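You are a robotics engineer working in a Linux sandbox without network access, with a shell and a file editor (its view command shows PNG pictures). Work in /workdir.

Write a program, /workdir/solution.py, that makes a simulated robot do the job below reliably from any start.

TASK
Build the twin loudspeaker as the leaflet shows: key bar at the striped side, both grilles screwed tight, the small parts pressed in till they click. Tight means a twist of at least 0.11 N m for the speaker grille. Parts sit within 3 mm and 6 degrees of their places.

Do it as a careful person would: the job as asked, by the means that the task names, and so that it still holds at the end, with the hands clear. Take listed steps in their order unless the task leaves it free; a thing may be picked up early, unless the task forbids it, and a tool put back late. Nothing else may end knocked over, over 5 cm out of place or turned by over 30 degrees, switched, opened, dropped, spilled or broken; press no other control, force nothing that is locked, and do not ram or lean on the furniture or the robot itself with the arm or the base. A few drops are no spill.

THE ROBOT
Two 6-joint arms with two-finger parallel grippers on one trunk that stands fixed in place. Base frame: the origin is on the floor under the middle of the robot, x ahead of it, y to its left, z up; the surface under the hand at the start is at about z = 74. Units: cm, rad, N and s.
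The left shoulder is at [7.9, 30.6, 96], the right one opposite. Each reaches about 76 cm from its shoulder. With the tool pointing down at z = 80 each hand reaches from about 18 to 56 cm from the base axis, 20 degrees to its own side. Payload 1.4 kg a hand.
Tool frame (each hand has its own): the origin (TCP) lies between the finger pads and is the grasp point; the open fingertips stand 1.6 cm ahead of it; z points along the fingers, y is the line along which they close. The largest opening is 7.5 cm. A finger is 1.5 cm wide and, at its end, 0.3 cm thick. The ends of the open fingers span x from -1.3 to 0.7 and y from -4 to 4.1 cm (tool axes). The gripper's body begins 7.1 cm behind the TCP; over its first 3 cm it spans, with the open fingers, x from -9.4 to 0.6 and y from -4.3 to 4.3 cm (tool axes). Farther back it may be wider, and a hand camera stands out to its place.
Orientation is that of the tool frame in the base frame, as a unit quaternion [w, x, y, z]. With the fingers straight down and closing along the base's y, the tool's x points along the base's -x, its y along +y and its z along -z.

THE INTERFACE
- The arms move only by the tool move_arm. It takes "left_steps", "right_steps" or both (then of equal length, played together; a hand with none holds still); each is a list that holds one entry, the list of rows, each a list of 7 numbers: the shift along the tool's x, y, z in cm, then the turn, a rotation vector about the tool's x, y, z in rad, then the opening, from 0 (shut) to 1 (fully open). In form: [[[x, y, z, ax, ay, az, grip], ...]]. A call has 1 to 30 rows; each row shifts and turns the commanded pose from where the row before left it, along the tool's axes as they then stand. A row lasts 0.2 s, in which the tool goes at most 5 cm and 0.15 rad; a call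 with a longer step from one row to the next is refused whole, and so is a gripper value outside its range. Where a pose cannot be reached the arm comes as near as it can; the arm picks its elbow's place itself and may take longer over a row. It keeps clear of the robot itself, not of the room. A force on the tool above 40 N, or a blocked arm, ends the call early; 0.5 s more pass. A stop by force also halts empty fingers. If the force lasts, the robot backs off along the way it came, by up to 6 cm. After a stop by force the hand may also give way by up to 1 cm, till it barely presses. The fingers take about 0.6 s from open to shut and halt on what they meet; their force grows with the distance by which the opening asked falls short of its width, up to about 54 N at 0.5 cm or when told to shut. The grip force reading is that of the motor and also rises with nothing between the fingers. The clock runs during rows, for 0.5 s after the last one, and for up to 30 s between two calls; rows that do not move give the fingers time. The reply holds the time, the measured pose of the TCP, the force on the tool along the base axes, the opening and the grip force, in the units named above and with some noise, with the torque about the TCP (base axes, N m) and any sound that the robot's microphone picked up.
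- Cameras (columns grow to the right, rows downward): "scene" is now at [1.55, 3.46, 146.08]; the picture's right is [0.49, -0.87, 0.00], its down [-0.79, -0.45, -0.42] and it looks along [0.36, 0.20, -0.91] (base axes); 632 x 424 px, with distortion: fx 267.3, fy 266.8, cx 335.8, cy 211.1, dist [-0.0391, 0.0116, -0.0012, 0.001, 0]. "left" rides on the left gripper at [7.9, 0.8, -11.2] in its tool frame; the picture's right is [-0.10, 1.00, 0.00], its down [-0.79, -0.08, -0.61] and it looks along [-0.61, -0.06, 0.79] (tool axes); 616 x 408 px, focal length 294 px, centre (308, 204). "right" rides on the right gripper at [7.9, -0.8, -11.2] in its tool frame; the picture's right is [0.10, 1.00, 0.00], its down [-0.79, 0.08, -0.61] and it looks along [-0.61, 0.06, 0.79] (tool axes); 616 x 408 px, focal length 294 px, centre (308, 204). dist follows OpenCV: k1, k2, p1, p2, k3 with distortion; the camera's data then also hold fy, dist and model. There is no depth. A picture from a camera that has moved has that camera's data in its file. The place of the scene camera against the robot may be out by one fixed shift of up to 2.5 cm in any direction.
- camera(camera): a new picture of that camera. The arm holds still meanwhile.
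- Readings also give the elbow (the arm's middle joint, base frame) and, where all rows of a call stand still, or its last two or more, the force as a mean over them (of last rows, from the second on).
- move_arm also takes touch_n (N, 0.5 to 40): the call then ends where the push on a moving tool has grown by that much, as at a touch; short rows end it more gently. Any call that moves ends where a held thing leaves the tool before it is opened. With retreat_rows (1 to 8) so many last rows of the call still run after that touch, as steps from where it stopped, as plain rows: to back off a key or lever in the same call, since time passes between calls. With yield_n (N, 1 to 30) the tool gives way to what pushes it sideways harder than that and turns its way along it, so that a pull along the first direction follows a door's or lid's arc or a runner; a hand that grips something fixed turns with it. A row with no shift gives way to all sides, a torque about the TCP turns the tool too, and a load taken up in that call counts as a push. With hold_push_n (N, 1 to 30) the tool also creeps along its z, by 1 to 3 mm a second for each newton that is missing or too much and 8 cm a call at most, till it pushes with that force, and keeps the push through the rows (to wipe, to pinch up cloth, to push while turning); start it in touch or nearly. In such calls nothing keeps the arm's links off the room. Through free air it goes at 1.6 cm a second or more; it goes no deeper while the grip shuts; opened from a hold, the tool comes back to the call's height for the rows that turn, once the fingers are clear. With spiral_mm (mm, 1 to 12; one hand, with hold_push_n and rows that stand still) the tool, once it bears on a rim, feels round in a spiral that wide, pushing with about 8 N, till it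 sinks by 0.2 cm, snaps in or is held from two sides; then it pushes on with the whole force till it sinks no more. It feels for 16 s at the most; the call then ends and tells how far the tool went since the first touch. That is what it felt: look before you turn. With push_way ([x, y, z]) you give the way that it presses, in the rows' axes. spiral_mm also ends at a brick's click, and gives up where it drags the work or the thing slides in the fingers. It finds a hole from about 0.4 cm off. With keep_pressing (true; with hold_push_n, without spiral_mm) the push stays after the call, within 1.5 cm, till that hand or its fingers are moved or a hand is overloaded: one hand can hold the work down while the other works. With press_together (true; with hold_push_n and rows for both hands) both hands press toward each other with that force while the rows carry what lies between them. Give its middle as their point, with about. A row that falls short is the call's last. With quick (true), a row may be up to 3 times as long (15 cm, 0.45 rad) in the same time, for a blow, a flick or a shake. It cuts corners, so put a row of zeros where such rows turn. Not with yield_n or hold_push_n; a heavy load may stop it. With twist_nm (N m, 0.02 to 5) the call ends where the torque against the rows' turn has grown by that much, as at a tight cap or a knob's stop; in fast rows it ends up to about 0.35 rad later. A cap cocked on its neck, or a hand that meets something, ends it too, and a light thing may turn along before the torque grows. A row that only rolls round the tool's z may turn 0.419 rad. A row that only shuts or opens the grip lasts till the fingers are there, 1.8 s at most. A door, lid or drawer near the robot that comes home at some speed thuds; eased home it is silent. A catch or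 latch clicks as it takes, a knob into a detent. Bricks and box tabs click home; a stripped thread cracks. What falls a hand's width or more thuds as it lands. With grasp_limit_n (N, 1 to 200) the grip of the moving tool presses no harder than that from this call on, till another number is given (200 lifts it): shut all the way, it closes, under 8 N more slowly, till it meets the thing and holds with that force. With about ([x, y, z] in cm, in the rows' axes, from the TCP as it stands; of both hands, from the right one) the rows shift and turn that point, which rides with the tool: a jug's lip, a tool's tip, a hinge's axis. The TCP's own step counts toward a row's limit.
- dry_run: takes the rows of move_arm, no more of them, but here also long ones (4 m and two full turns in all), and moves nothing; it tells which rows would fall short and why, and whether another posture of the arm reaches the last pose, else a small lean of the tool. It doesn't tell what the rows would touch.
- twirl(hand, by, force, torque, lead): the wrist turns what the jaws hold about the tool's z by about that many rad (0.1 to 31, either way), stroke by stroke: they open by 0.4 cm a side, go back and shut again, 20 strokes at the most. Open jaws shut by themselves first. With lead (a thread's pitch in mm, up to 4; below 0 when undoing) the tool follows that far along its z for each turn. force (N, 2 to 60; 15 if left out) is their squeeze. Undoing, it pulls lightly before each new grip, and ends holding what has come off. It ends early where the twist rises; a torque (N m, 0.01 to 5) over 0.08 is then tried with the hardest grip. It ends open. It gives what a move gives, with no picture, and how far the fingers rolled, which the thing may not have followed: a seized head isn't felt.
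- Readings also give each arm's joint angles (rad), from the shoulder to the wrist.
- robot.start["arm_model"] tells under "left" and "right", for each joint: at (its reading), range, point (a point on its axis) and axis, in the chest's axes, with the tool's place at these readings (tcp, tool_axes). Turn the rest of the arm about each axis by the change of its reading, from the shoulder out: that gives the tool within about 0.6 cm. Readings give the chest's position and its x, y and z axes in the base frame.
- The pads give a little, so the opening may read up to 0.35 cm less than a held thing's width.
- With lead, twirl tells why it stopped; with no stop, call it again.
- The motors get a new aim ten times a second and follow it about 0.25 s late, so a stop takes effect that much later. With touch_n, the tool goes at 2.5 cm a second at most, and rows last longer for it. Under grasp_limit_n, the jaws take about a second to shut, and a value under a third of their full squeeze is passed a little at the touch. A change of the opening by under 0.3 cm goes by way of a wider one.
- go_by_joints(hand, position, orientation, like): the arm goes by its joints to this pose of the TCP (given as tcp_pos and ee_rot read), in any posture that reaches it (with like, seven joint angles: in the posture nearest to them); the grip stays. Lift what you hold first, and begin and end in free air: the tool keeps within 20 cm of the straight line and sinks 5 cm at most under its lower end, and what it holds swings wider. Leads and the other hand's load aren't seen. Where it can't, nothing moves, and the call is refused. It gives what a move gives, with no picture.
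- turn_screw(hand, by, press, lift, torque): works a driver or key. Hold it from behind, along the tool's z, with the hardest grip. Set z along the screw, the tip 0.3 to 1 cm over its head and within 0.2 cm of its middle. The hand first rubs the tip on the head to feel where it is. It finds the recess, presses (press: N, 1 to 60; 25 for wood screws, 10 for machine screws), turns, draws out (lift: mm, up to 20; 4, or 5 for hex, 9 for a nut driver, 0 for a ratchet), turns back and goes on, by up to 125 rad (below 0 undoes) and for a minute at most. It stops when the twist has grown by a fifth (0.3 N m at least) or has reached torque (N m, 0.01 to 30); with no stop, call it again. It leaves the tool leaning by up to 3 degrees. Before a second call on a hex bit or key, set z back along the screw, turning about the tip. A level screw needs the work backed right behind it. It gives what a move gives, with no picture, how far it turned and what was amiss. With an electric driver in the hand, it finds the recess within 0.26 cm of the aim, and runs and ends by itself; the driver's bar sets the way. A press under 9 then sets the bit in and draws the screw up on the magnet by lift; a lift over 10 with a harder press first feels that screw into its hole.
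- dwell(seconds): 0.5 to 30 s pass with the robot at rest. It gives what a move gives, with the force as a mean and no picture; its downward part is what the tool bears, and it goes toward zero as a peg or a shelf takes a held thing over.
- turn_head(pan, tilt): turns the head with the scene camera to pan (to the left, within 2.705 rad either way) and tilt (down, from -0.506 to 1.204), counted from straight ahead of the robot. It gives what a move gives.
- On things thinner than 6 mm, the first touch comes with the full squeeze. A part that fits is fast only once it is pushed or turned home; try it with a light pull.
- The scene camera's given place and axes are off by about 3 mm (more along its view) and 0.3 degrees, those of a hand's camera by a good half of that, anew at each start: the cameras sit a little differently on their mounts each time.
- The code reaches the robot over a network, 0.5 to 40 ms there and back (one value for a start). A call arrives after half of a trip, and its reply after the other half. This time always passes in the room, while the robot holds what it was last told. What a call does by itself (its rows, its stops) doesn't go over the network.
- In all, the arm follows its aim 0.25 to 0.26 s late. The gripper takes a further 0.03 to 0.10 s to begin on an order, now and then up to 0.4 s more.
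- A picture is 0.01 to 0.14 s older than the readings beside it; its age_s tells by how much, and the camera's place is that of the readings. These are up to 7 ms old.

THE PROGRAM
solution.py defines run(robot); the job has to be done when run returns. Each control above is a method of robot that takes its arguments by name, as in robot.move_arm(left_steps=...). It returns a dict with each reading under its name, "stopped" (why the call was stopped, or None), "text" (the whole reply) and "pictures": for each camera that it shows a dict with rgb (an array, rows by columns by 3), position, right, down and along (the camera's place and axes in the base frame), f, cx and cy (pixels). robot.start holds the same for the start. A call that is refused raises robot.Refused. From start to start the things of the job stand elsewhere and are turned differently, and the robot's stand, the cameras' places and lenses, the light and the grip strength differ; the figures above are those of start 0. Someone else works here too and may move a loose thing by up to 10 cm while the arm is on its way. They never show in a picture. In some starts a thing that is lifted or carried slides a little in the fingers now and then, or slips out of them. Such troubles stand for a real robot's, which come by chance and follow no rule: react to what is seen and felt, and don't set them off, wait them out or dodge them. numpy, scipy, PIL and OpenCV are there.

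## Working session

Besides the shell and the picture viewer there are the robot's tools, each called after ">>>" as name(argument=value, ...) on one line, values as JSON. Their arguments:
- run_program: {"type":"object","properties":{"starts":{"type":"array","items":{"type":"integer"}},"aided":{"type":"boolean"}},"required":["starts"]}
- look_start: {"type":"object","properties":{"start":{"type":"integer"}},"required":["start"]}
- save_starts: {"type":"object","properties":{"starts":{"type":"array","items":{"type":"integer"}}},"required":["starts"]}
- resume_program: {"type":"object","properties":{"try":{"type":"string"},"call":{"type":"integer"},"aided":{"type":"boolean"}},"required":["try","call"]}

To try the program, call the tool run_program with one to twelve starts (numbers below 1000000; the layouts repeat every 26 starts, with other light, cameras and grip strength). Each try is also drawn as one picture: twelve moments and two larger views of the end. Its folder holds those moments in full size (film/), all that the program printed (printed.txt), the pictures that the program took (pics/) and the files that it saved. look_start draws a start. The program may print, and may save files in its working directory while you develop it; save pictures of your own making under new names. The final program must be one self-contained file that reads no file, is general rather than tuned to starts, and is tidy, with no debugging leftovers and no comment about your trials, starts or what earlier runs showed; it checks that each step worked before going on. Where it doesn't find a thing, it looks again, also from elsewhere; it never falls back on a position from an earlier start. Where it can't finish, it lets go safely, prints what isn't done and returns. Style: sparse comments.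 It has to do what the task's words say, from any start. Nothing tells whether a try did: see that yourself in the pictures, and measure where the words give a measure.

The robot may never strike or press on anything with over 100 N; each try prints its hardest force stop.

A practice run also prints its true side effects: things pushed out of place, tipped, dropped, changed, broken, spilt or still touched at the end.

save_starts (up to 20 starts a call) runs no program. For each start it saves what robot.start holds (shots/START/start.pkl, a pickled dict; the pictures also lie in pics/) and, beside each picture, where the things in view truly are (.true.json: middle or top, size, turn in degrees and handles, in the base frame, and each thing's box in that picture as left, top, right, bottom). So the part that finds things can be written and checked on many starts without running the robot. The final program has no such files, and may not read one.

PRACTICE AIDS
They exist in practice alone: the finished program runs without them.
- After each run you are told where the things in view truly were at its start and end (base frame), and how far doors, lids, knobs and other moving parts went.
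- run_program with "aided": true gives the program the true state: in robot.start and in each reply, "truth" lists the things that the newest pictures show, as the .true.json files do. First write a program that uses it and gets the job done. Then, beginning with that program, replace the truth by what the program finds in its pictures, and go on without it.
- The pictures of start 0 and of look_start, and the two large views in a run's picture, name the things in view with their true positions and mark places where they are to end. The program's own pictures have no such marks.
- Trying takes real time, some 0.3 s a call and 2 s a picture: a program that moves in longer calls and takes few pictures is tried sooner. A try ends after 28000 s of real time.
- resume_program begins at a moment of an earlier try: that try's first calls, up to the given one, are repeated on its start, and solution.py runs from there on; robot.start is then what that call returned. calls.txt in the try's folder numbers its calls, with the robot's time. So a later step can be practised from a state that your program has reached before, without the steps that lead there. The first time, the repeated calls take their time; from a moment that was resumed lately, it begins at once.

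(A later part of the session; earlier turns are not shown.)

```bash
cd /workdir && cat src/f_*.py src/g_*.py
```

```text
# ---------------------------------------------------------------- an arm

MOUNT, ZERO, GIVE, STAND, SLACK, WANDER = slice(0, 6), slice(6, 12), slice(12, 18), slice(18, 23), slice(23, 29), slice(29, 35)
WANDER_SIGMA = np.radians([0.07, 0.07, 0.1, 0.12, 0.08, 0.12])
BACKLASH = np.radians([0.125, 0.01, 0.01, 0.02, 0.05, 0.03])
STIFFNESS = np.array([80.0, 80, 80, 10, 10, 10])
SMOOTH = [1, 3, 4]


class Trouble(Exception):
    """A step can't be done as planned."""


class Lost(Exception):
    """A thing isn't where it was thought to be."""


class Arm:
    """Tracks the aim that the robot holds, and models where the hand truly is for a joint reading."""

    def __init__(self, robot, side, belief):
        self.robot, self.side, self.belief = robot, side, belief
        self.at = belief.block(np.r_[0.15, 0.15, 0.18, [0.0025] * 3, 0.016, 0.022, 0.016, 0.05, 0.035, 0.05, 0, 0.003, 0.004, 0.012, 0.012, 0.012,
                                     [0.3] * 3, 0.015, 0.02, 0.35 * BACKLASH, WANDER_SIGMA])
        self.x[SLACK], self.x[GIVE] = BACKLASH, [0, 0.002, 0.002, 0.011, 0.011, 0.011]
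        self.q, self.slack, self.bias, self.drag, self.load = None, np.zeros(6), np.zeros(6), np.zeros(6), 0.0
        self.grip, self.held, self.hold, self.told, self.adrift, self.clicks = 1.0, None, None, [], True, 0
        self.note(robot.start)
        self.aim = self.q.copy()
        self.body, self.room = body_points(side)

    @property
    def x(self):
        return self.belief.x[self.at]

    @property
    def mount(self):
        return cam_mount(self.side).nudged(self.x[MOUNT])

    @property
    def tool(self):
        return self.model(self.q)[0]

    pose = tool

    def errors(self):
        return self.belief.rows((self.at, self.model(self.q)[1]))

    def points(self, width=None, load=None):
        """Points of the hand, and of a load in the tool's frame, with the room that each needs."""
        more = finger_points(self.width if width is None else width)
        if load is not None:
            more = np.r_[more, load]
        return np.r_[self.body, more], np.r_[self.room, np.zeros(len(more))]

    def doubt(self):
        return np.sqrt(np.linalg.eigvalsh(self.belief.spread(self.errors()[:3]))[-1])

    def torques(self, q):
        pts, axes, tool = chain(self.side, q)
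        spots = [(pts[1] + pts[2]) / 2, (pts[2] + pts[3]) / 2, (pts[3] + pts[4]) / 2,
                 tool([-4.4, 0, -15]), tool([-4, 0, -9]), tool.p]
        mass = np.triu(np.ones((6, 6)), -1) * [1.3, 1.0, 0.45, 0.4, 0.7, self.load]
        lever = mass @ spots - mass.sum(1)[:, None] * pts
        return 0.0981 * (lever[:, 0] * axes[:, 1] - lever[:, 1] * axes[:, 0])

    def stand(self):
        x, p = self.x[STAND], shoulder(self.side)
        return Pose(p + x[:3], rotm([x[3], x[4], 0])) @ Pose(-p)

    def bent(self, q):
        x = self.x
        return x[ZERO] + x[GIVE] * self.torques(q) - x[SLACK] * self.slack + x[WANDER]

    def model(self, q):
        """The tool's true pose, and how it changes with the arm's errors."""
        pts, axes, tool = chain(self.side, q + self.bent(q))
        J = np.vstack([np.cross(axes, tool.p - pts).T, axes.T])
        A = np.c_[np.zeros((6, 6)), J, J * self.torques(q), carried(pts[0], tool.p)[:, :5], -J * self.slack, J]
        return self.stand() @ tool, A

    def joints(self, pose, margin=0.03):
        """The readings at which the tool truly has this pose, or None."""
        true = ik(self.side, self.stand().inv @ pose)
        if true is None:
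            return None
        q = true - self.bent(true - self.x[ZERO])
        return q if np.all(q > Q_LO + margin) and np.all(q < Q_HI - margin) and q[2] > BEND + 0.1 + 2 * margin else None

    def note(self, reply):
        q = np.delete(reply[self.side + "_joint angles"], 2)
        self.read = Pose(reply[self.side + "_tcp_pos"],
                         Rotation.from_quat(np.roll(reply[self.side + "_ee_rot"], -1)).as_matrix())
        J = jacobian(self.side, q)
        noise = np.diag(np.square([8, 8, 8, 0.7, 0.7, 0.7]))
        self.moved(q + J.T @ np.linalg.solve(J @ J.T + noise, self.read.minus(fk(self.side, q))))
        self.width, self.force = reply[self.side + "_gripper_width"], np.array(reply[self.side + "_force"])
        self.reply, self.twist = reply, reply[self.side + "_ft_torque"][2]
        sounds = " ".join(line for line in reply["text"].split("\n") if line.startswith("heard"))
        self.clicks += sounds.count("snap") + sounds.count("click") - sounds.count("pop")

    def moved(self, q):
        if self.q is not None:
            step = q - self.q
            self.slack = np.clip(self.slack + step / BACKLASH, -1, 1)
            at = slice(self.at.start + WANDER.start, self.at.stop)
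            self.belief.fade(at, np.exp(-norm(step) / 0.5 - 0.03 * min(norm(step) / 0.005, 1)), WANDER_SIGMA)
        self.q = q

    def view(self, pic=None):
        """A picture of the hand's camera, placed as the model has it."""
        view = View(pic or self.robot.camera(camera=self.side)["pictures"][self.side])
        read = view.told @ cam_mount(self.side).inv
        self.told.append(self.read.minus(read))
        read = read.nudged(np.median(self.told, 0))
        J = jacobian(self.side, self.q)
        self.moved(self.q + J.T @ np.linalg.solve(J @ J.T + np.eye(6) * 0.01, read.minus(fk(self.side, self.q))))
        view.blind, view.owner = gripper_mask(view, self.mount, self.width), self
        self.place_camera(view)
        return view

    def place_camera(self, view):
        tool, A = self.model(self.q)
        view.cam = tool @ self.mount
        A = carried(tool.p, view.cam.p) @ A
        A[:, MOUNT] = np.kron(np.eye(2), tool.R)
        view.errors = self.at, A

    def find_fingers(self, view):
        """Learn how the camera sits on the hand from where it sees the fingers."""
        blind, view.blind, view.cam = view.blind, np.zeros_like(view.blind), self.mount
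        view.blind[284:] = True
        G = self.belief.rows((slice(self.at.start, self.at.start + 6), -carried(view.cam.p, np.zeros(3))))
        S = self.belief.spread(G) + np.diag(np.square([0.015, 0.008, 0.015, 0.001, 0.001, 0.001]))
        fit = seek(view, finger_shape(self.width), Pose(), np.linalg.inv(S), 11, reaches=(4, 3, 2, 1.5, 1.5))
        if fit.match > 0.6:
            self.belief.learn(G, S, fit.pose.minus(Pose()), fit.info)
        view.blind = gripper_mask(view, self.mount, self.width)
        self.place_camera(view)
        return fit.match > 0.6

    def friction(self, q):
        """How far each joint trails its aim."""
        t = np.abs(self.torques(q))
        return np.radians([0.15, 0.1 + 0.068 * t[1], 0.07 + 0.045 * t[2], 0.22 + 0.1 * t[3], 0.3, 0.24]) * (1 + self.drag)

    def spring(self, q, force, point):
        """How far each joint's aim must lie ahead for a point of the tool to exert a force."""
        pts, axes, tool = chain(self.side, q + self.bent(q))
        return np.cross(axes, tool(point) - pts) @ force / 100 / STIFFNESS

    def neutral(self, q):
        """The aim at which the joints rest at q without help from their friction."""
        if self.held is None:
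            return q + self.bias
        return q + self.bias + self.spring(q, 9.81 * self.load * UP, self.held.local(self.held.kind.centre))

    def row(self, a, b, grip):
        step = a.inv @ b
        return [*map(float, step.p), *map(float, rotv(step.R)), float(grip)]

    def send(self, rows, **options):
        """Play rows. Tells whether the robot's aim has followed them all."""
        self.note(self.robot.move_arm(**{self.side + "_steps": [rows]}, **options))
        short = self.reply["stopped"] or "out of reach" in self.reply["text"]
        if short:
            self.aim = self.q.copy()
            self.adrift |= "is now the measured one" not in self.reply["text"]
        if self.held and self.width < max(self.hold.width - 0.6, 0.6 * self.hold.width):
            raise Lost(self.unload(None))
        return not short

    def unload(self, host):
        thing, self.held, self.hold, self.load = self.held, None, None, 0.0
        thing.attach(host)
        return thing

    def play(self, path, speed=1.0, rest=0, **options):
        """Lead the aim through joint positions. Tells whether it got to the last one."""
        path = [np.clip(q, np.maximum(Q_LO + 0.01, [-9, -9, BEND + 0.08, -9, -9, -9]), Q_HI - 0.01) for q in path]
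        rows, pose = [], fk(self.side, self.aim)
        for a, b in zip([self.aim] + path, path):
            v = jacobian(self.side, (a + b) / 2) @ (b - a)
            pace = min(speed, np.interp(min(a[2], b[2]) - BEND, [0.3, 0.7], [0.2, 1]))
            n = int(max(norm(v[:3]) / 4.9, norm(v[3:]) / 0.147, abs(b[2] - a[2]) / 0.2) / pace) + 1
            while True:
                poses = [pose] + [fk(self.side, a + (b - a) * (i + 1) / n) for i in range(n)]
                leg = np.array([self.row(p, r, self.grip) for p, r in zip(poses, poses[1:])])
                if norm(leg[:, :3]).max() < 4.95 * speed and norm(leg[:, 3:6]).max() < 0.149:
                    break
                n += 1
            rows, pose = rows + leg.tolist(), poses[-1]
        rows += [self.row(pose, pose, self.grip)] * rest
        if not all(self.send(rows[i:i + 30], **options) for i in range(0, len(rows), 30)):
            return False
        self.aim = path[-1]
        return True

    def resync(self, q):
        """In free air: give the robot its aim anew. The rows' sum drifts, and some stops leave it unknown."""
        pose = fk(self.side, q)
        try:
            self.note(self.robot.go_by_joints(hand=self.side, position=pose.p.tolist(), like=np.insert(q, 2, 0).tolist(),
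                                              orientation=np.roll(Rotation.from_matrix(pose.R).as_quat(), 1).tolist()))
        except self.robot.Refused:
            return
        self.aim, self.adrift = q, bool(self.reply["stopped"])

    def lead(self, path, **options):
        """Like play, for readings to be reached: the aim runs ahead of them by the joints' friction."""
        aims, way = [], np.clip((self.aim - self.neutral(self.q)) / self.friction(self.q), -1, 1)
        for a, b in zip([self.q] + path, path):
            way = np.clip(way + (b - a) / np.radians(0.1), -1, 1) * (np.abs(b - a) > np.radians(0.03))
            aims.append(self.neutral(b) + way * self.friction(b))
        return self.play(aims, **options)

    def line(self, goal, start=None, step=1.5):
        """Readings along a straight way of the tool, or None."""
        start = start or self.tool
        d = goal.minus(start)
        n = int(max(norm(d[:3]) / step, norm(d[3:]) / 0.14)) + 1
        path = [self.joints(start.nudged(d * (i + 1) / n), 0.0) for i in range(n)]
        return None if any(q is None for q in path) else path

    def poised(self, step):
        """The aim at which the joints are about to take this step, and the others rest."""
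        lag, way = self.aim - self.neutral(self.q), np.sign(step)
        play = self.friction(self.q)
        return self.neutral(self.q) + np.where(step == 0, 0.3 * np.clip(lag, -play, play), way * np.clip(lag * way, play, 2.5 * play))

    def leverage(self, q, point):
        tool, A = self.model(q)
        return carried(tool.p, tool(point)) @ A[:, ZERO]

    def settle(self, goal, within, tries=8, point=(0, 0, 0), turn=0.012):
        """Creep till a point of the tool is within so much of its place. Small errors are left to the wrist."""
        weight = 1 / np.r_[np.zeros(3) + within, np.zeros(3) + turn]
        for left in range(tries, -1, -1):
            miss = np.r_[goal(point) - self.tool(point), goal.minus(self.tool)[3:]] * weight
            if np.abs(miss).max() < 1 or not left:
                break
            step, before = self.fewest_joints(self.leverage(self.q, point) * weight[:, None], miss), self.q
            if not self.play([self.poised(step) + step]):
                raise Trouble("the %s arm was stopped" % self.side)
            way, play = np.sign(step), self.friction(self.q)
            more = np.clip((self.aim - self.neutral(self.q)) / play - way, -0.6, 0.6) * ((self.q - before) * way > 0.002)
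            self.bias = np.clip(self.bias + 0.08 * more * play, -0.5 * play, 0.5 * play)
            self.drag = np.clip(self.drag + 0.12 * more * way, -0.4, 0.8)
        return np.abs(miss).max()

    @staticmethod
    def fewest_joints(J, miss):
        """The step that removes most of the miss, given that each joint that moves lands a little off."""
        scatter = norm(J, 0) * np.radians([0.09, 0.12, 0.3, 0.13, 0.12, 0.12])
        best = np.inf, None
        for n in range(1, 64):
            use = np.array([n >> j & 1 for j in range(6)], bool)
            step = np.zeros(6)
            step[use] = np.linalg.solve(J[:, use].T @ J[:, use] + np.eye(use.sum()) / 0.04 ** 2, J[:, use].T @ miss)
            cost = norm(miss - J @ step) ** 2 + 0.5 * (scatter[use] ** 2).sum()
            if cost < best[0]:
                best = cost, step
        return best[1]

    def glide(self, shift, point):
        """A short straight move of a point of the tool. The elbow, which sticks and jerks, stays out of it."""
        n = int(norm(shift) / 0.3) + 1
        steps = np.zeros((n + 1, 6))
        for i in range(n):
            steps[i + 1] = steps[i]
            steps[i + 1, SMOOTH] += np.linalg.solve(self.leverage(self.q + steps[i], point)[:3, SMOOTH], shift / n)
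        steps *= np.abs(steps[-1]) > np.radians(0.06)
        return self.play(list(self.poised(steps[-1]) + steps))

    def bear(self, force, point):
        """In touch with something: press straight down on it with so many newtons."""
        ahead = self.spring(self.q, -force * UP, point)
        aim = self.neutral(self.q) + ahead + 0.5 * np.clip(ahead, -self.friction(self.q), self.friction(self.q))
        return self.play(list(np.linspace(self.aim, aim, 5)[1:]), rest=1)

    def set_grip(self, width, rest=1, **options):
        self.grip = float(np.clip(width / OPEN, 0, 1))
        return self.send([[0.0] * 6 + [self.grip]] * rest, **options)


# ---------------------------------------------------------------- the head and the things

class Head:
    def __init__(self, robot, belief):
        self.robot, self.belief = robot, belief
        self.at = belief.block([1.2, 1.2, 1.2, 0.006, 0.006, 0.006])

    def view(self, pic=None):
        view = View(pic or self.robot.camera(camera="scene")["pictures"]["scene"])
        view.owner = self
        self.place_camera(view)
        return view

    def place_camera(self, view):
        view.cam, view.errors = view.told.nudged(self.belief.x[self.at]), (self.at, np.eye(6))


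def lineage(thing):
    return lineage(thing.parent) + [thing] if isinstance(thing.parent, Thing) else [thing]


class Thing:
    """Its pose is kept against its parent: the room, a hand or another thing."""

    def __init__(self, belief, name, pose, spread):
        self.belief, self.name, self.kind = belief, name, KINDS[name]
        self.shape, self.sure, self.fitted, self.clicked, self.astray = self.kind.shape, False, False, False, False
        self.at, self.lead, self.home, self.turned, self.twists = belief.block(np.ones(6)), 0.0, None, 0.0, []
        self.put(pose, spread)
        belief.things.append(self)

    def __repr__(self):
        return "%s at %.1f, %.1f" % (self.name, *self.centre[:2])

    def put(self, pose, spread, turn=None):
        self.parent, self.local = None, pose
        lean = 0.001 if pose.tilt < 0.01 else 0.04
        turn = turn or min(spread / self.kind.radius, 0.15) * (1 if self.kind.period or lean > 0.01 else 0.05)
        self.belief.reset(self.at, [spread, spread, 0.01 + lean, lean, lean, turn])

    def stir(self, shift, turn, rise=0.0, lean=0.0):
        self.belief.loosen(self.at, [shift, shift, rise, lean, lean, turn])

    @property
    def pose(self):
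        return self.local if self.parent is None else self.parent.pose @ self.local

    @property
    def centre(self):
        return self.pose(self.kind.centre)

    def errors(self):
        if self.parent is None:
            return self.belief.rows((self.at, np.eye(6)))
        base = self.parent.pose
        return self.belief.rows((self.at, np.kron(np.eye(2), base.R))) \
            + carried(base.p, base(self.local.p)) @ self.parent.errors()

    def attach(self, parent):
        pose, G = self.pose, self.errors()
        if parent is not None:
            base = parent.pose
            G = np.kron(np.eye(2), base.R.T) @ (G - carried(base.p, pose.p) @ parent.errors())
            pose = base.inv @ pose
        self.belief.redefine(self.at, G)
        self.parent, self.local = parent, pose

    def expected(self, view):
        """How the thing's apparent pose hangs on the belief, and its covariance."""
        at, A = view.errors
        p = self.pose.p
        G = self.errors() - self.belief.rows((at, carried(view.cam.p, p) @ A))
        ray = p - view.cam.p
        S = self.belief.spread(G) + np.diag(np.square([0.012] * 3 + [0.0012 + 0.025 / self.kind.size ** 2] * 3))
        blur = 0.0012 if self.name in LARGE else (0.003 if self.kind.size > 4.5 else 0.005) * (1 + isinstance(self.parent, Arm))
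        S[:3, :3] += np.outer(ray, ray) * (blur * norm(ray) / self.kind.size) ** 2
        return G, S

    def sight(self, view, others=(), least=0.45):
        """Find it in a view near where it is expected."""
        G, S = self.expected(view)
        pose, size = self.pose, self.kind.size
        across = np.linalg.svd([pose.p - view.cam.p])[2][1:]
        reach = 3 * np.sqrt(np.linalg.eigvalsh(across @ S[:3, :3] @ across.T)[-1]) * view.f[0] / norm(pose.p - view.cam.p)
        info = np.linalg.inv(S)
        if reach < 3.5:
            fit = track(view, self.shape, pose, info, others, (3, 2, 1.5, 1.5))
        else:
            steps = min(int(2 * np.sqrt(S[5, 5]) * size / 1.2), 12)
            turns = np.outer(np.arange(-steps, steps + 1), [0, 0, 0, 0, 0, 1.2 / size])
            fit = seek(view, self.shape, pose, info, min(reach, 70), others, turns)
        if self.name in LARGE and view.dist is None:
            least = max(least, 0.62 if reach > 12 else 0.54)
            if reach > 6 and fit.match < 0.68 and fit.count > 100:
                nudges = np.random.default_rng(0).multivariate_normal(np.zeros(6), 1.5 * S, 20)
                nudges[:, :3] -= nudges[:, :3] @ across.T @ across
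                fit = max(fit, seek(view, self.shape, pose, info, min(reach, 70), others, nudges, tries=5), key=lambda f: f.match)
        change = fit.pose.minus(pose)
        fit.surprise = change @ np.linalg.solve(S, change)
        fit.good = fit.match > least and fit.surprise < 40 and fit.count > (25 if self.name in LARGE and reach > 3.5 else 5)
        return fit

    def accept(self, view, fit):
        G, S = self.expected(view)
        self.belief.learn(G, S, fit.pose.minus(self.pose), fit.info)
        view.owner.place_camera(view)
```

```bash
cd /workdir && cat src/h_*.py src/i_*.py
```

```text
# ---------------------------------------------------------------- telling things from the table
# Colours are logarithmic and taken against the table's: brightness from and to, red and blue tint,
# the least and most of that tint, and its scatter.

PAINTS = {
    "teal": (-1.3, 0.1, -0.82, 0.32, 0.5, 1.3, 0.09), "navy": (-1.0, -0.1, -0.37, 0.51, 0.6, 1.2, 0.06),
    "blue": (-0.9, 0.15, -0.62, 0.78, 0.6, 1.15, 0.08), "slate": (-1.3, -0.3, -0.08, 0.25, 0.6, 1.2, 0.04),
    "black": (-2.5, -0.6, -0.07, 0.23, 0.3, 1.4, 0.06), "red": (-1.3, -0.15, 0.9, 0.07, 0.3, 1.3, 0.08),
    "orange": (-1.5, 0.05, 0.45, -0.55, 0.4, 1.7, 0.1), "yellow": (-0.8, 0.15, 0.13, -0.93, 0.3, 1.25, 0.08),
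    "green": (-1.2, -0.2, -0.75, -0.24, 0.4, 1.4, 0.1), "cream": (-0.5, 0.6, -0.015, 0.08, None, 1.2, 0.017),
    "foam": (-0.55, 0.55, -0.03, 0.14, None, 1.15, 0.02), "white": (-0.4, 0.75, -0.04, 0.18, None, 1.1, 0.02),
    "silver": (-0.6, 0.7, -0.095, 0.215, 0.6, 1.25, 0.04), "steel": (-1.15, 0.45, -0.07, 0.19, 0.0, 1.15, 0.035),
    "mirror": (-0.9, 0.2, -0.08, 0.19, 0.0, 1.15, 0.035), "dim": (-1.6, 0.2, -0.03, 0.1, 0.0, 1.5, 0.3),
    "gold": (-1.2, 0.3, 0.2, -0.55, 0.3, 1.3, 0.08), "mirrored table": (-0.9, 0.45, -0.07, 0.19, 0.0, 0.4, 0.04),
}
PALE = ("rivet", "white", "knob")


def fill(image, uv, value=1):
    cv2.fillConvexPoly(image, cv2.convexHull(np.rint(np.clip(uv, -3000, 3000) * 8).astype(np.int32)), value, shift=3)
    return image


def grown(mask, by):
    return cv2.dilate(mask.astype(np.uint8), cv2.getStructuringElement(cv2.MORPH_ELLIPSE, (2 * by + 1,) * 2)) > 0


def ramp(x, lo, hi):
    return np.clip((x - lo) / (hi - lo), 0, 1)


def silhouette(view, kind, pose):
    mask = np.zeros((view.h, view.w), np.uint8)
    for P, _ in kind.shape.lumps:
        Q = view.cam.inv(pose(P))
        if Q[:, 2].max() > 1:
            fill(mask, view.lens(Q))
    return mask > 0


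class Colours:
    """A view's colours against those of the table around."""

    def __init__(self, view, seed):
        L = np.log(view.soft + 6)
        F = np.dstack([L.mean(2), L[..., 0] - L[..., 1], L[..., 2] - L[..., 1]])
        warm = seed & (F[..., 2] < -0.06) & (np.abs(F[..., 1]) < 0.15)
        usual = np.median(F[warm], 0) if warm.sum() > 300 else np.array([4.8, 0.0, -0.19])
        D, limits = F - usual, (0.08, -0.6, 0.6)
        for _ in range(2):
            bare = (norm(D[..., 1:]) < limits[0]) & (D[..., 0] > limits[1]) & (D[..., 0] < limits[2]) & ~view.blind
            sums = cv2.resize(np.dstack([F * bare[..., None], bare]).astype(np.float32), None, fx=0.25, fy=0.25,
                              interpolation=cv2.INTER_AREA)
            sums = cv2.GaussianBlur(sums, (0, 0), 3 if view.dist is not None else 7) + 1e-3 * np.r_[usual, 1].astype(np.float32)
            D, limits = F - cv2.resize(sums[..., :3] / sums[..., 3:], F.shape[1::-1]), (0.045, -0.25, 0.1)
        self.D = D
        tint, light = norm(D[..., 1:]), D[..., 0]
        self.fore = np.max([ramp(tint + 0.04 * np.minimum(light, 0), 0.05, 0.1), ramp(-light, 0.8, 1.1),
                            ramp(light, 0.1, 0.22) * ramp(D[..., 2], 0.01, 0.035)], 0)

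    def fits(self, paint, window=np.s_[:, :]):
        lo, hi, red, blue, least, most, scatter = PAINTS[paint]
        light, tint, way = self.D[window][..., 0], self.D[window][..., 1:], np.array([red, blue], np.float32)
        share = np.clip(tint @ way / (way @ way), np.clip(1.9 * light, 0, 0.85) if least is None else least, most)
        off = norm(tint - share[..., None] * way) / scatter
        return np.exp(-0.5 * (off ** 2 + ((light - np.clip(light, lo, hi)) / 0.12) ** 2))

    def worth(self, paint, window):
        fit, fore = self.fits(paint, window), self.fore[window]
        return (fore * (1.25 * fit - 0.25) + (1 - fore) * (0.9 * fit - 1)).astype(np.float32)


class Guess:
    def __init__(self, name, pose, score, share):
        self.name, self.pose, self.score, self.share, self.match = name, pose, score, share, 0.0

    @property
    def value(self):
        return self.score * (0.3 + self.match)

    @property
    def support(self):
        return self.match * self.fit.count

    def plain(self, share):
        """Whether its colours show, or, as a pale part may melt into the table, its edges."""
        return self.share > share or self.name in PALE and self.match > 0.6 and self.share > -0.25


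class Patch:
    """A part of a view in which to try out what stands there."""

    def __init__(self, view, colours, middle, half, hidden):
        self.view, self.colours, self.middle = view, colours, np.asarray(middle, float)
        self.corner = np.rint(self.middle).astype(int) - half
        self.size = 2 * half + 1
        lo, hi = np.clip(self.corner, 0, [view.w, view.h]), np.clip(self.corner + self.size, 0, [view.w, view.h])
        self.window = np.s_[lo[1]:hi[1], lo[0]:hi[0]]
        self.inner = np.s_[lo[1] - self.corner[1]:hi[1] - self.corner[1], lo[0] - self.corner[0]:hi[0] - self.corner[0]]
        self.open = self.padded(~hidden[self.window])
        self.maps = {}

    def padded(self, image):
        out = np.zeros((self.size, self.size), np.float32)
        out[self.inner] = image
        return out

    def worth(self, paint):
        if paint not in self.maps:
            self.maps[paint] = self.padded(self.colours.worth(paint, self.window)) * self.open
        return self.maps[paint]

    def render(self, kind, pose):
        image, paints = np.zeros((self.size, self.size), np.uint8), sorted(kind.paints)
        order = 1 if pose.inv(self.view.cam.p)[2] > kind.centre[2] else -1
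        for P, paint in kind.shape.lumps[::order]:
            uv = self.view.project(pose(P)) - self.corner
            fill(image, uv - 0.4 * unit(uv - uv.mean(0)), paints.index(paint) + 1)
        paints = ["mirrored table" if paint == "mirror" and pose.tilt < 0.3 else paint for paint in paints]
        return [(paint, (image == i + 1).astype(np.float32)) for i, paint in enumerate(paints)]

    def judge(self, name, pose, slide=0):
        """How much of the picture's colour it explains, at its best shift within slide pixels."""
        layers = self.render(KINDS[name], pose)
        inner = np.s_[slide:self.size - slide, slide:self.size - slide]
        total = sum(cv2.matchTemplate(self.worth(paint), mask[inner], cv2.TM_CCORR) for paint, mask in layers)
        v, u = np.unravel_index(total.argmax(), total.shape)
        centre = pose(KINDS[name].centre)
        pose = pose.shifted(self.view.at_height(self.view.project(centre) + [u - slide, v - slide], centre[2]) - centre)
        whole = sum(mask for _, mask in layers)
        seen = (whole[inner] * self.open[v:v + self.size - 2 * slide, u:u + self.size - 2 * slide]).sum()
        guess = Guess(name, pose, total[v, u], total[v, u] / max(seen, 1))
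        guess.seen = seen / max(whole.sum(), 1)
        return guess

    def guesses(self, name, slide, toppled, floor):
        kind, out = KINDS[name], []
        for R in kind.rests[1:] if toppled else kind.rests[:1]:
            level = abs(R[2, 2]) > 0.999
            span = kind.period if level else 2 * PI
            for yaw in np.arange(0, max(span, 0.1), PI / (16 if kind.size > 10 else 8)):
                high = kind.resting(0, 0, R, floor)(kind.centre)[2]
                out.append(self.judge(name, kind.resting(*self.view.at_height(self.middle, high)[:2], rz(yaw) @ R, floor), slide))
        return out

    def refine(self, guess, others, reach=0):
        kind = KINDS[guess.name]
        lean = 0.002 if guess.pose.tilt < 0.01 else 0.06
        turn = 0.25 if kind.period or lean > 0.01 else 0.01
        info = prior_info([0.5, 0.5, 0.06 + lean, lean, lean, turn])
        if reach:
            fit = seek(self.view, kind.shape, guess.pose, info, reach, others, tries=2)
        else:
            fit = track(self.view, kind.shape, guess.pose, info, others, (5, 4, 3, 2, 1.5, 1.5) if self.size > 60 else (3, 2, 1.5, 1.5))
        guess = self.judge(guess.name, fit.pose)
        guess.match, guess.fit = fit.match, fit
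        return guess


def identify(view, colours, blob, hidden, names, others=(), topple=True, floor=TABLE):
    """The likeliest thing behind a blob of pixels, or None."""
    v, u = np.nonzero(blob)
    middle = np.array([u.mean(), v.mean()])
    scale = view.f[0] / (view.cam.inv(view.at_height(middle, floor + 1))[2])
    area = len(u) / scale ** 2
    shares = {paint: colours.fits(paint, (v, u)).mean() for paint in PAINTS}
    names = [name for name in names if area > 0.03 * KINDS[name].radius ** 2
             and max(shares[paint] for paint in KINDS[name].paints) > 0.15]
    if not names:
        return None
    slide = int(min(max(np.ptp(u), np.ptp(v)) / 2, 45) + 3)
    patches = {name: Patch(view, colours, middle, int(1.25 * KINDS[name].radius * scale) + slide + 2, hidden) for name in names}
    best, rests = None, {}
    for toppled in (False, True)[:1 + topple]:
        found = sorted((g for name in names for g in patches[name].guesses(name, slide, toppled, floor)), key=lambda g: -g.score)
        rests.update({(g.name, round(g.pose.tilt, 1)): g for g in found[::-1] if g.name in PALE})
        for guess in found[:8 if toppled else 4]:
            if guess.score > max(0.7 * found[0].score, 0.6 * best.score if best else 0):
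                guess = patches[guess.name].refine(guess, others)
                if best is None or guess.value > best.value * (1.2 if toppled and best.pose.tilt < 0.01 else 1):
                    best = guess
        if best and best.match > 0.7 and best.score > 0.65 * len(u):
            break
    if topple and area < 4 and not (best and best.share > 0.3 and best.match > 0.6):
        for guess in rests.values():
            guess = patches[guess.name].refine(guess, others, int(0.8 * scale))
            if guess.match > 0.6 and guess.support > max(14, 1.15 * best.support if best and best.share > 0.15 else 0):
                best = guess
    return best


# ---------------------------------------------------------------- looking

LARGE = ("case", "rack", "baffle", "leaflet")
SMALL = [name for name in KINDS if name not in LARGE]
TRUNK = Shape().box(0, 0, 16.8, 43.5, 60, 85.9).drum(6, 30, 6, 85, 100).drum(6, -30, 6, 85, 100)


def blobs(mask, least):
    n, labels, stats, _ = cv2.connectedComponentsWithStats(mask.astype(np.uint8))
    return [labels == i for i in 1 + np.argsort(-stats[1:, 4]) if stats[i, 4] >= least]


def hull_of(mask):
    return cv2.convexHull(cv2.findNonZero(mask.astype(np.uint8)))[:, 0]


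class Sight:
    """Keeps the list of things up to date from pictures."""

    def __init__(self, robot):
        self.robot, self.belief = robot, Belief()
        self.arms = [Arm(robot, side, self.belief) for side in SIDES]
        self.head = Head(robot, self.belief)
        self.things, self.table = self.belief.things, None

    def named(self, name):
        return [t for t in self.things if t.name == name]

    def add(self, name, pose, spread):
        return Thing(self.belief, name, pose, spread)

    def forget(self, thing):
        self.things.remove(thing)
        self.belief.release(thing.at)

    def inland(self, P):
        """How far points lie inside the table's edge."""
        way = unit(np.roll(self.table, -1, 0) - self.table)
        off = np.asarray(P)[..., None, :2] - self.table
        return (way[:, 0] * off[..., 1] - way[:, 1] * off[..., 0]).min(-1)

    def covers(self, view, centre, radius, but=None):
        """The things that may hide what stands at centre."""
        ray, out = centre - view.cam.p, [(TRUNK, Pose(), 0.3)] * int(view.cam.p[0] < 17)
        for t in self.things:
            pose = t.pose
            d = pose(t.kind.centre) - view.cam.p
            along = np.clip(d @ ray / (ray @ ray), 0, 1)
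            if t is not but and norm(d - along * ray) < t.kind.radius + radius:
                near = but is not None and (t is but.parent or t.parent is but or t.parent is but.parent is not None)
                out.append((t.shape, pose, (-0.012 if t.kind.size > 10 else 0.03) if near else 0.12))
        return out

    def observe(self, view, thing, least=0.45):
        fit = thing.sight(view, self.covers(view, thing.centre, thing.kind.radius, thing), least)
        if fit.good:
            thing.accept(view, fit)
        return fit

    def mask_robot(self, view):
        mask = np.zeros((view.h, view.w), np.uint8)
        if view.owner is self.head:
            fill(mask, view.project(np.array([(x, y, 85.9) for x in (2, 16.9) for y in (-43.6, 43.6)])))
        for arm in self.arms:
            if arm is not view.owner:
                joints, _, tool = chain(arm.side, arm.q + arm.bent(arm.q))
                bones = [joints[0], joints[2], joints[3], joints[4], tool([-3, 0, -7]), tool([5, 0, -10]), tool.p]
                for a, b in zip(bones, bones[1:]):
                    Q = view.cam.inv(np.array([p + 6 * d for p in (a, b) for d in np.r_[np.eye(3), -np.eye(3)]]))
                    if Q[:, 2].min() > 3:
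                        fill(mask, view.lens(Q))
        view.blind = view.blind | (mask > 0)

    def on_table(self, view, margin=0.0):
        uv = np.dstack(np.meshgrid(np.arange(0, view.w, 4) + 1.5, np.arange(0, view.h, 4) + 1.5))
        P = view.at_height(uv, TABLE)
        inside = self.inland(P) if self.table is not None else 1 - np.abs((P[..., :2] - [47, 0]) / [17, 35]).max(-1)
        inside[TRUNK.hides(P.reshape(-1, 3), view.cam.p, 0.2).reshape(inside.shape)] = -1
        return (cv2.resize(inside.astype(np.float32), None, fx=4, fy=4)[:view.h, :view.w] > margin) & ~view.blind

    def colours(self, view):
        if view.colours is None:
            self.mask_robot(view)
            view.colours = Colours(view, self.on_table(view))
        return view.colours

    def find_table(self, view):
        bare = cv2.morphologyEx((self.colours(view).fore < 0.3).astype(np.uint8), cv2.MORPH_OPEN, np.ones((5, 5)))
        top = blobs(bare, 5000)
        if not top:
            raise Trouble("the table isn't in sight")
        P = view.at_height(hull_of(top[0]), TABLE)[:, :2].astype(np.float32)
        self.table = cv2.convexHull(cv2.boxPoints(cv2.minAreaRect(P)))[:, 0].astype(float)

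    def find_leaflet(self, view):
        colours = self.colours(view)
        paper = blobs(cv2.morphologyEx((colours.fits("white") * (colours.D[..., 0] > 0.2) * ~view.blind > 0.2).astype(np.uint8),
                                       cv2.MORPH_CLOSE, np.ones((3, 3))), 1500)
        for blob in paper:
            P = view.at_height(hull_of(blob), TABLE)[:, :2]
            foot = P[np.argsort(P[:, 0])][0]
            legs = [(b - a) * np.sign(b[1] - a[1]) for a, b in zip(P, np.roll(P, 1, 0)) if max(a[0], b[0]) < foot[0] + 20]
            if self.inland(foot) > 0 and legs:
                way = unit(max(legs, key=lambda d: d[1]))
                base = flat(0, 0, np.arctan2(-way[0], way[1]))
                Q = P @ base.R[:2, :2]
                front = Q[Q[:, 0] < Q[:, 0].min() + 2]
                pose = base @ Pose([Q[:, 0].min(), (front[:, 1].min() + front[:, 1].max()) / 2, 0])
                return self.note_down(view, "leaflet", pose, 0.7)

    def note_down(self, view, name, pose, spread):
        """A new thing, tied to the camera that saw it."""
        thing = self.add(name, pose, 3.0)
        if pose.tilt < 0.01:
            thing.local = flat(*pose.p[:2], pose.yaw, pose.p[2] if pose.p[2] > TABLE + 0.35 else TABLE)
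        across = np.linalg.svd([pose.p - view.cam.p])[2][1:]
        self.belief.know(across @ thing.expected(view)[0][:3], across @ (pose.p - thing.local.p), [spread, spread])
        view.owner.place_camera(view)
        return thing

    def find_large(self, view):
        colours, area = self.colours(view), self.on_table(view)
        for name, paint in (("case", "teal"), ("rack", "navy"), ("baffle", "slate")):
            hidden = view.blind | self.taken(view, [t for t in self.things if t.name in LARGE and t.name != "leaflet"], 0)
            mask = (colours.fits(paint) > 0.3) & area & ~hidden & ~self.taken(view, self.named("leaflet") * (name != "case"), 0)
            found = [identify(view, colours, blob, hidden, [name], topple=False) for blob in blobs(mask, 400)[:2]]
            best = max(filter(None, found), key=lambda g: g.value, default=None)
            if best and best.share > 0.3 and not self.named(name):
                self.note_down(view, name, best.pose, 0.25).stir(0, 0.02)

    def taken(self, view, things, margin):
        mask = np.zeros((view.h, view.w), bool)
        for t in things:
            mask |= silhouette(view, t.kind, t.pose)
        return grown(mask, margin) if margin else mask

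    def find_small(self, view, known, within, topple=True):
        """Guesses for whatever shows on the table besides the known things."""
        colours = self.colours(view)
        hidden = ~self.on_table(view, 1.5) | self.taken(view, known, 2)
        odd = (colours.fore > 0.5) & ~hidden
        todo, out = blobs(odd, 3), []
        while todo:
            blob = todo.pop(0)
            v, u = np.nonzero(blob)
            spot = view.at_height([u.mean(), v.mean()], TABLE + 1)
            scale = view.f[0] / view.cam.inv(spot)[2]
            if norm(spot - view.cam.p) > within:
                continue
            if topple and len(u) < scale ** 2:
                blob = odd & ~hidden & grown(blob, int(1.3 * scale))
                todo = [b for b in todo if not (b & blob).any()]
            if not (0.12 if topple else 0.3) < blob.sum() / scale ** 2 < 120:
                continue
            others = [c for c in self.covers(view, spot, 3) if any(c[0] is t.shape and norm(c[1].p - t.pose.p) < 1e-6 for t in known)]
            guess = identify(view, colours, blob, hidden, SMALL, others, topple)
            if guess and guess.plain(0.15) and guess.seen > 0.25:
                out.append(guess)
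                hidden = hidden | grown(silhouette(view, KINDS[guess.name], guess.pose), 2)
                todo += [b for b in blobs(blob & ~hidden, 3) if b.sum() < blob.sum()]
        return out
```

```bash
cd /workdir && cat src/j_*.py
```

```text
# ---------------------------------------------------------------- getting about

PARK = np.array([-1.5, -0.2, 1.6, 1.4, PI / 2, 0])
CELLS = np.array([(x, y, TABLE + 0.8) for x in np.arange(18, 86, 3.0) for y in np.arange(-90, 91, 3.0)])


def stance(azimuth, pitch):
    """The tool's axes with the fingers leaning by pitch toward azimuth."""
    return rz(azimuth) @ ry(-pitch) @ DOWN


def bearing(arm, point):
    d = point - shoulder(arm.side)
    return np.arctan2(d[1], d[0]), norm(d[:2])


class Motion(Sight):
    def __init__(self, robot):
        super().__init__(robot)
        self.dice = np.random.default_rng(0)
        self.unparked, self.unseen, self.failed_grips = set(self.arms), np.ones(len(CELLS)), []

    def obstacles(self, *skip):
        return [(t.shape, t.pose.inv, t.centre, t.kind.radius, t.pose(t.kind.hull)[:, 2].max())
                for t in self.things if t not in skip and not isinstance(t.parent, Arm)]

    @staticmethod
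    def clearance(P, room, obstacles, far=3.0, table=True):
        out = min(far, (P[:, 2] - room).min() - TABLE if table else far)
        if (P[:, 0] - room).min() < 17.6 + far:
            out = min(out, (TRUNK.distance(P) - room).min() - 0.8)
        low = P[:, 2] - room
        for shape, inverse, centre, radius, top in obstacles:
            k = np.flatnonzero(low < top + out)
            k = k[norm(P[k] - centre) - room[k] < radius + out]
            if len(k):
                out = min(out, (shape.distance(inverse(P[k])) - room[k]).min())
        return out

    def carried_points(self, arm):
        return arm.points(max(arm.width, arm.grip * OPEN), None if arm.held is None else arm.held.local(arm.held.kind.skin))

    @staticmethod
    def raised(arm, q, height):
        pose = arm.model(q)[0]
        inward = unit((shoulder(arm.side) - pose.p) * [1, 1, 0])
        for back in (0, 0.3, 0.7, 1.2):
            higher = arm.joints(pose.shifted(height * (UP + back * inward)), 0.0)
            if higher is not None:
                return higher
        return q - [0, height / 50, 0, 0, 0, 0]

    def route(self, arm, goal):
        """Readings that lead straight up, across in free air, and straight down to goal."""
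        pts, room = self.carried_points(arm)
        obstacles, want = self.obstacles(), 2.2 + 1.5 * arm.doubt()

        def free(qs):
            return self.clearance(np.concatenate([arm.model(q)[0](pts[::2]) for q in qs]), np.tile(room[::2], len(qs)),
                                  obstacles, want + 1)

        def ladder(q, extra):
            steps = [q]
            while len(steps) < 10 and (free(steps[-1:]) < want + 0.3 or extra > 0):
                extra -= 1.5 * (free(steps[-1:]) >= want + 0.3)
                steps.append(self.raised(arm, q, 1.5 * len(steps)))
            return steps

        best = -np.inf, None
        for extra, fold in ((0, 0), (1.5, 0), (3, 0), (6, 0), (3, 0.5), (6, 0.5), (9, 0), (6, 1)):
            up, down = ladder(arm.q, extra), ladder(goal, extra)
            across = [up[-1], down[-1]]
            if fold:
                tucked = [q + fold * np.r_[0, PARK[1:4] - q[1:4], 0, 0] for q in across]
                across[1:1] = tucked
            gap = min(free(np.linspace(a, b, 2 + int(norm(b - a) / 0.06))) for a, b in zip(across, across[1:]))
            if gap > best[0]:
                best = gap, up[1:] + across[1:-1] + down[::-1]
            if gap > want:
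                break
        return best[1]

    def rise(self, arm, height=2.5):
        arm.lead([self.raised(arm, arm.q, h) for h in np.linspace(0, height, 4)[1:]], speed=0.4)

    def travel(self, arm, goal, exact=False, speed=0.8):
        q = arm.joints(goal, 0.0) if isinstance(goal, Pose) else goal
        if q is None:
            raise Trouble("out of reach")
        for other in self.arms:
            if other is not arm and other in self.unparked and goal is not PARK:
                self.park(other)
        self.unparked.add(arm)
        for _ in range(2):
            if arm.adrift or norm(arm.aim - arm.q) > 0.05:
                self.rise(arm, 3)
                arm.resync(arm.q)
            if arm.lead(self.route(arm, q), speed=speed):
                return arm.resync(arm.aim) if exact else None
            arm.adrift = True
        raise Trouble("the %s arm was stopped on its way" % arm.side)

    def park(self, arm):
        if arm in self.unparked:
            self.travel(arm, PARK)
            self.unparked.discard(arm)

    def viewpoint(self, arm, point, azimuth, pitch, distance, row=130):
        R, mount = stance(azimuth, pitch), arm.mount
        return Pose(point - distance * unit(R @ mount.R @ [0, (row - 204) / 294, 1]) - R @ mount.p, R)

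    def can_look(self, arm, pose, obstacles):
        pts, room = self.carried_points(arm)
        need = 1.5 + 2 * arm.doubt()
        return arm.joints(pose, 0.08) is not None and self.clearance(pose(pts), room, obstacles, need + 1) > need

    def hiding(self, eye, point, but=None):
        """The share of a spot that things hide from eye, or more than all of it behind the robot's trunk."""
        rim = point + circle(0, 0, 0.8, 0, 6)
        behind = [t.shape.hides(t.pose.inv(rim), t.pose.inv(eye), 0.15) for t in self.things
                  if t is not but and 1 < norm(t.centre - point) < 18 + t.kind.radius]
        return np.any(behind + [np.zeros(6)], 0).mean() + 2 * TRUNK.hides(rim, eye, 0.4).any()

    def look_at(self, point, distance=24, avoid=(), thing=None, arms=None):
        """A hand camera's view of point, from another side than those in avoid, or None."""
        obstacles, options = self.obstacles(), []
        for arm in arms or self.arms:
            azimuth, reach = bearing(arm, point)
            for turn in (0, 0.4, -0.4, 0.9, -0.9, 1.5, -1.5):
                for pitch in (0.15, -0.15, 0.4, 0.65):
                    for far in (1, 1.25, 1.55):
                        pose = self.viewpoint(arm, point, azimuth + turn, pitch, distance * far)
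                        eye = pose(arm.mount.p)
                        same = sum(np.exp(-(norm(unit(eye - point) - unit(e - point)) / 0.35) ** 2) for e in avoid)
                        cost = 0.2 * abs(turn) + abs(pitch - 0.15) + 2 * (far - 1) + 2 * same + reach / 40
                        options.append((cost + 0.5 * (arm not in self.unparked), arm, pose, eye))
        best = np.inf, None, None
        for cost, arm, pose, eye in sorted(options, key=lambda o: o[0]):
            if cost < best[0] and self.can_look(arm, pose, obstacles):
                stretch = max(BEND + 0.7 - arm.joints(pose)[2], 0)
                best = min(best, (cost + 3 * self.hiding(eye, point, thing) + 2 * stretch, arm, pose), key=lambda o: o[0])
        if best[1] is not None:
            self.travel(best[1], best[2])
            return best[1].view()

    def orient(self, view, thing):
        """Observe a nearly symmetric thing, and weigh up which way round it stands."""
        others, pose = self.covers(view, thing.centre, thing.kind.radius, thing), thing.local
        fits = []
        for turn in (0, PI):
            thing.local = pose @ Pose(R=rz(turn))
            fits.append(thing.sight(view, others))
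        flip = int(fits[1].match > fits[0].match)
        best, half = fits[flip], Pose(R=rz(PI))
        thing.local = pose @ half if flip and best.good else pose
        if best.good:
            other = track(view, thing.shape, best.pose @ half, prior_info([0.05] * 3 + [0.005] * 3), others, (2, 1.5, 1.5))
            lead = (best.match - other.match) * best.count + (1 - 2 * flip) * thing.lead
            thing.accept(view, best)
            thing.local = thing.local @ half if lead < 0 else thing.local
            thing.lead, thing.sure = abs(lead), abs(lead) > 50
        return best.good

    def calibrate(self, arm, looks):
        """Learn the arm's errors by looking at the large things from many postures."""
        good = 0
        for _ in range(looks + 6):
            targets = [t for t in self.things if t.name in ("case", "baffle", "rack")]
            obstacles, best = self.obstacles(), (-np.inf, None)
            for _ in range(150):
                thing = targets[self.dice.integers(len(targets))]
                first = arm.doubt() > 0.8
                point = thing.centre + [*self.dice.uniform(-3, 3, 2) * (not first), 1]
                turn, pitch = self.dice.uniform([-1.6, -0.25], [1.6, 0.7]) * (0.5 if first else 1)
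                pose = self.viewpoint(arm, point, bearing(arm, point)[0] + turn, pitch, self.dice.uniform(20, 32) + 10 * first, 115)
                q = arm.joints(pose, 0.1)
                if q is not None and self.can_look(arm, pose, obstacles):
                    S = self.belief.spread(self.belief.rows((arm.at, arm.model(q)[1])) * np.c_[[1, 1, 1, 15, 15, 15]])
                    gain = (1 if first else np.trace(S)) * (0.4 if thing.name == "rack" else 1 if thing.sure else 2) \
                        / norm(pose(arm.mount.p) - point)
                    best = max(best, (gain * self.dice.uniform(0.7, 1), pose), key=lambda o: o[0])
            if best[1] is None:
                break
            self.travel(arm, best[1])
            good += self.see_large(arm.view())
            if good >= looks:
                return True
        return False

    @staticmethod
    def in_sight(view, P, things, margin):
        seen = view.clear(view.project(P), margin) & ~TRUNK.hides(P, view.cam.p, 0.5)
        for t in things:
            if t.name in LARGE:
                seen &= ~t.shape.hides(t.pose.inv(P), t.pose.inv(view.cam.p), 0.5)
        return seen

    def share_seen(self, view, thing):
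        pose = thing.pose
        P = pose(thing.kind.skin)
        if view.cam.inv(P)[:, 2].min() < 2:
            return 0.0
        seen = view.clear(view.project(P), 2)
        for shape, at, grow in self.covers(view, thing.centre, thing.kind.radius, thing):
            seen &= ~shape.hides(at.inv(P), at.inv(view.cam.p), -0.03)
        return seen.mean()

    def see_large(self, view):
        """Observe the case, baffle and rack as far as they show. Tells whether one was found."""
        found = False
        shown = [(self.share_seen(view, t), t) for t in self.things if t.name in ("case", "baffle", "rack")]
        for share, thing in sorted(shown, key=lambda s: -s[0] / norm(s[1].centre - view.cam.p)):
            if share > 0.4 and norm(thing.centre - view.cam.p) < 55:
                if thing.kind.period > PI and not thing.sure:
                    found |= self.orient(view, thing)
                else:
                    good = self.observe(view, thing).good or share > 0.6 and self.follow(view, thing)
                    thing.astray = not good and (thing.astray or share > 0.8)
                    found |= good
        return found

    def follow(self, view, thing):
        """Observe a large thing that may have been pushed a little, with what is built into it."""
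        root, kept = lineage(thing)[0], self.belief.P.copy()
        root.stir(1.2, 0.06)
        if self.observe(view, thing, 0.55).good:
            return True
        self.belief.P = kept
        return False

    def scan(self, view, within=36):
        """Bring the list up to date with all that a close view shows."""
        self.see_large(view)
        near = np.flatnonzero((norm(CELLS - view.cam.p) < within) & (view.cam.inv(CELLS)[:, 2] > 5))
        self.unseen[near[self.in_sight(view, CELLS[near], self.things, 12)]] *= 0.2
        known, doubtful = [], []
        for t in list(self.things):
            plain = t.name in SMALL and t.parent is None and norm(t.centre - view.cam.p) < within \
                and self.share_seen(view, t) > 0.85
            (doubtful if plain and not (t.sure and self.confirm(view, t)) else known).append(t)
        for guess in self.find_small(view, known, within + 4):
            centre = guess.pose(KINDS[guess.name].centre)
            sure = guess.seen > 0.8 and guess.match > (0.55 if guess.pose.tilt < 0.01 else 0.42) and guess.plain(0.3)
            twins = [t for t in self.things if t.name in SMALL and t.parent is None and norm(t.centre - centre) < 1.3
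                     or t in doubtful and t.name == guess.name and norm(t.centre - centre) < 3]
            if guess.pose.tilt > 0.01:
                sure &= any(t.name == guess.name and t.pose.R[:, 2] @ guess.pose.R[:, 2] > 0.85 for t in twins)
            if sure or guess.match > 0.4 and not any(t in known for t in twins):
                for t in twins:
                    self.forget(t)
                thing = self.note_down(view, guess.name, guess.pose, 0.15)
                thing.sure = sure and self.observe(view, thing, 0.4).good
        for t in doubtful:
            if t in self.things:
                self.forget(t)

    def confirm(self, view, thing):
        """Observe a thing, if its edges are plain, or faint and its colours are there."""
        fit = thing.sight(view, self.covers(view, thing.centre, thing.kind.radius, thing), 0.42 if thing.pose.tilt < 0.01 else 0.33)
        if fit.good and not (thing.sure and fit.match > 0.54):
            centre = fit.pose(thing.kind.centre)
            half = int(1.4 * thing.kind.radius * view.f[0] / view.cam.inv(centre)[2]) + 3
            patch = Patch(view, self.colours(view), view.project(centre), half, view.blind)
            guess = patch.judge(thing.name, fit.pose)
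            guess.match = fit.match
            fit.good = guess.plain(0.15)
        if fit.good:
            thing.accept(view, fit)
        return fit.good

    def survey(self, pan=0.0):
        for arm in self.arms:
            self.park(arm)
        self.robot.turn_head(pan=pan, tilt=1.0)
        view = self.head.view()
        if self.table is None:
            self.find_table(view)
        if not self.named("leaflet"):
            self.find_leaflet(view)
        self.find_large(view)
        for guess in self.find_small(view, list(self.things), 150, topple=False):
            if guess.match > 0.3 and min(bearing(arm, guess.pose.p)[1] for arm in self.arms) < 80:
                self.note_down(view, guess.name, guess.pose, 0.3)
        return view

    def inspect(self, distance=26):
        """Have a close look at each thing that isn't known for sure."""
        eyes = []
        for _ in range(40):
            todo = [t for t in self.things if t.name in SMALL and not t.sure]
            if not todo:
                return
            side = -1 if self.arms[1] in self.unparked else 1
            thing = max(todo, key=lambda t: side * t.centre[1])
            spot = thing.centre
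            before = [eye for at, eye in eyes if norm(at - spot) < 2]
            near = [t.centre for t in todo if norm(t.centre - spot) < 12 and not before and distance > 20]
            view = len(before) < 4 and self.look_at(np.mean(near + [spot], 0), 19 if before else distance, before, thing)
            if view:
                eyes.append((spot, view.cam.p))
                self.scan(view)
            else:
                self.forget(thing)
```

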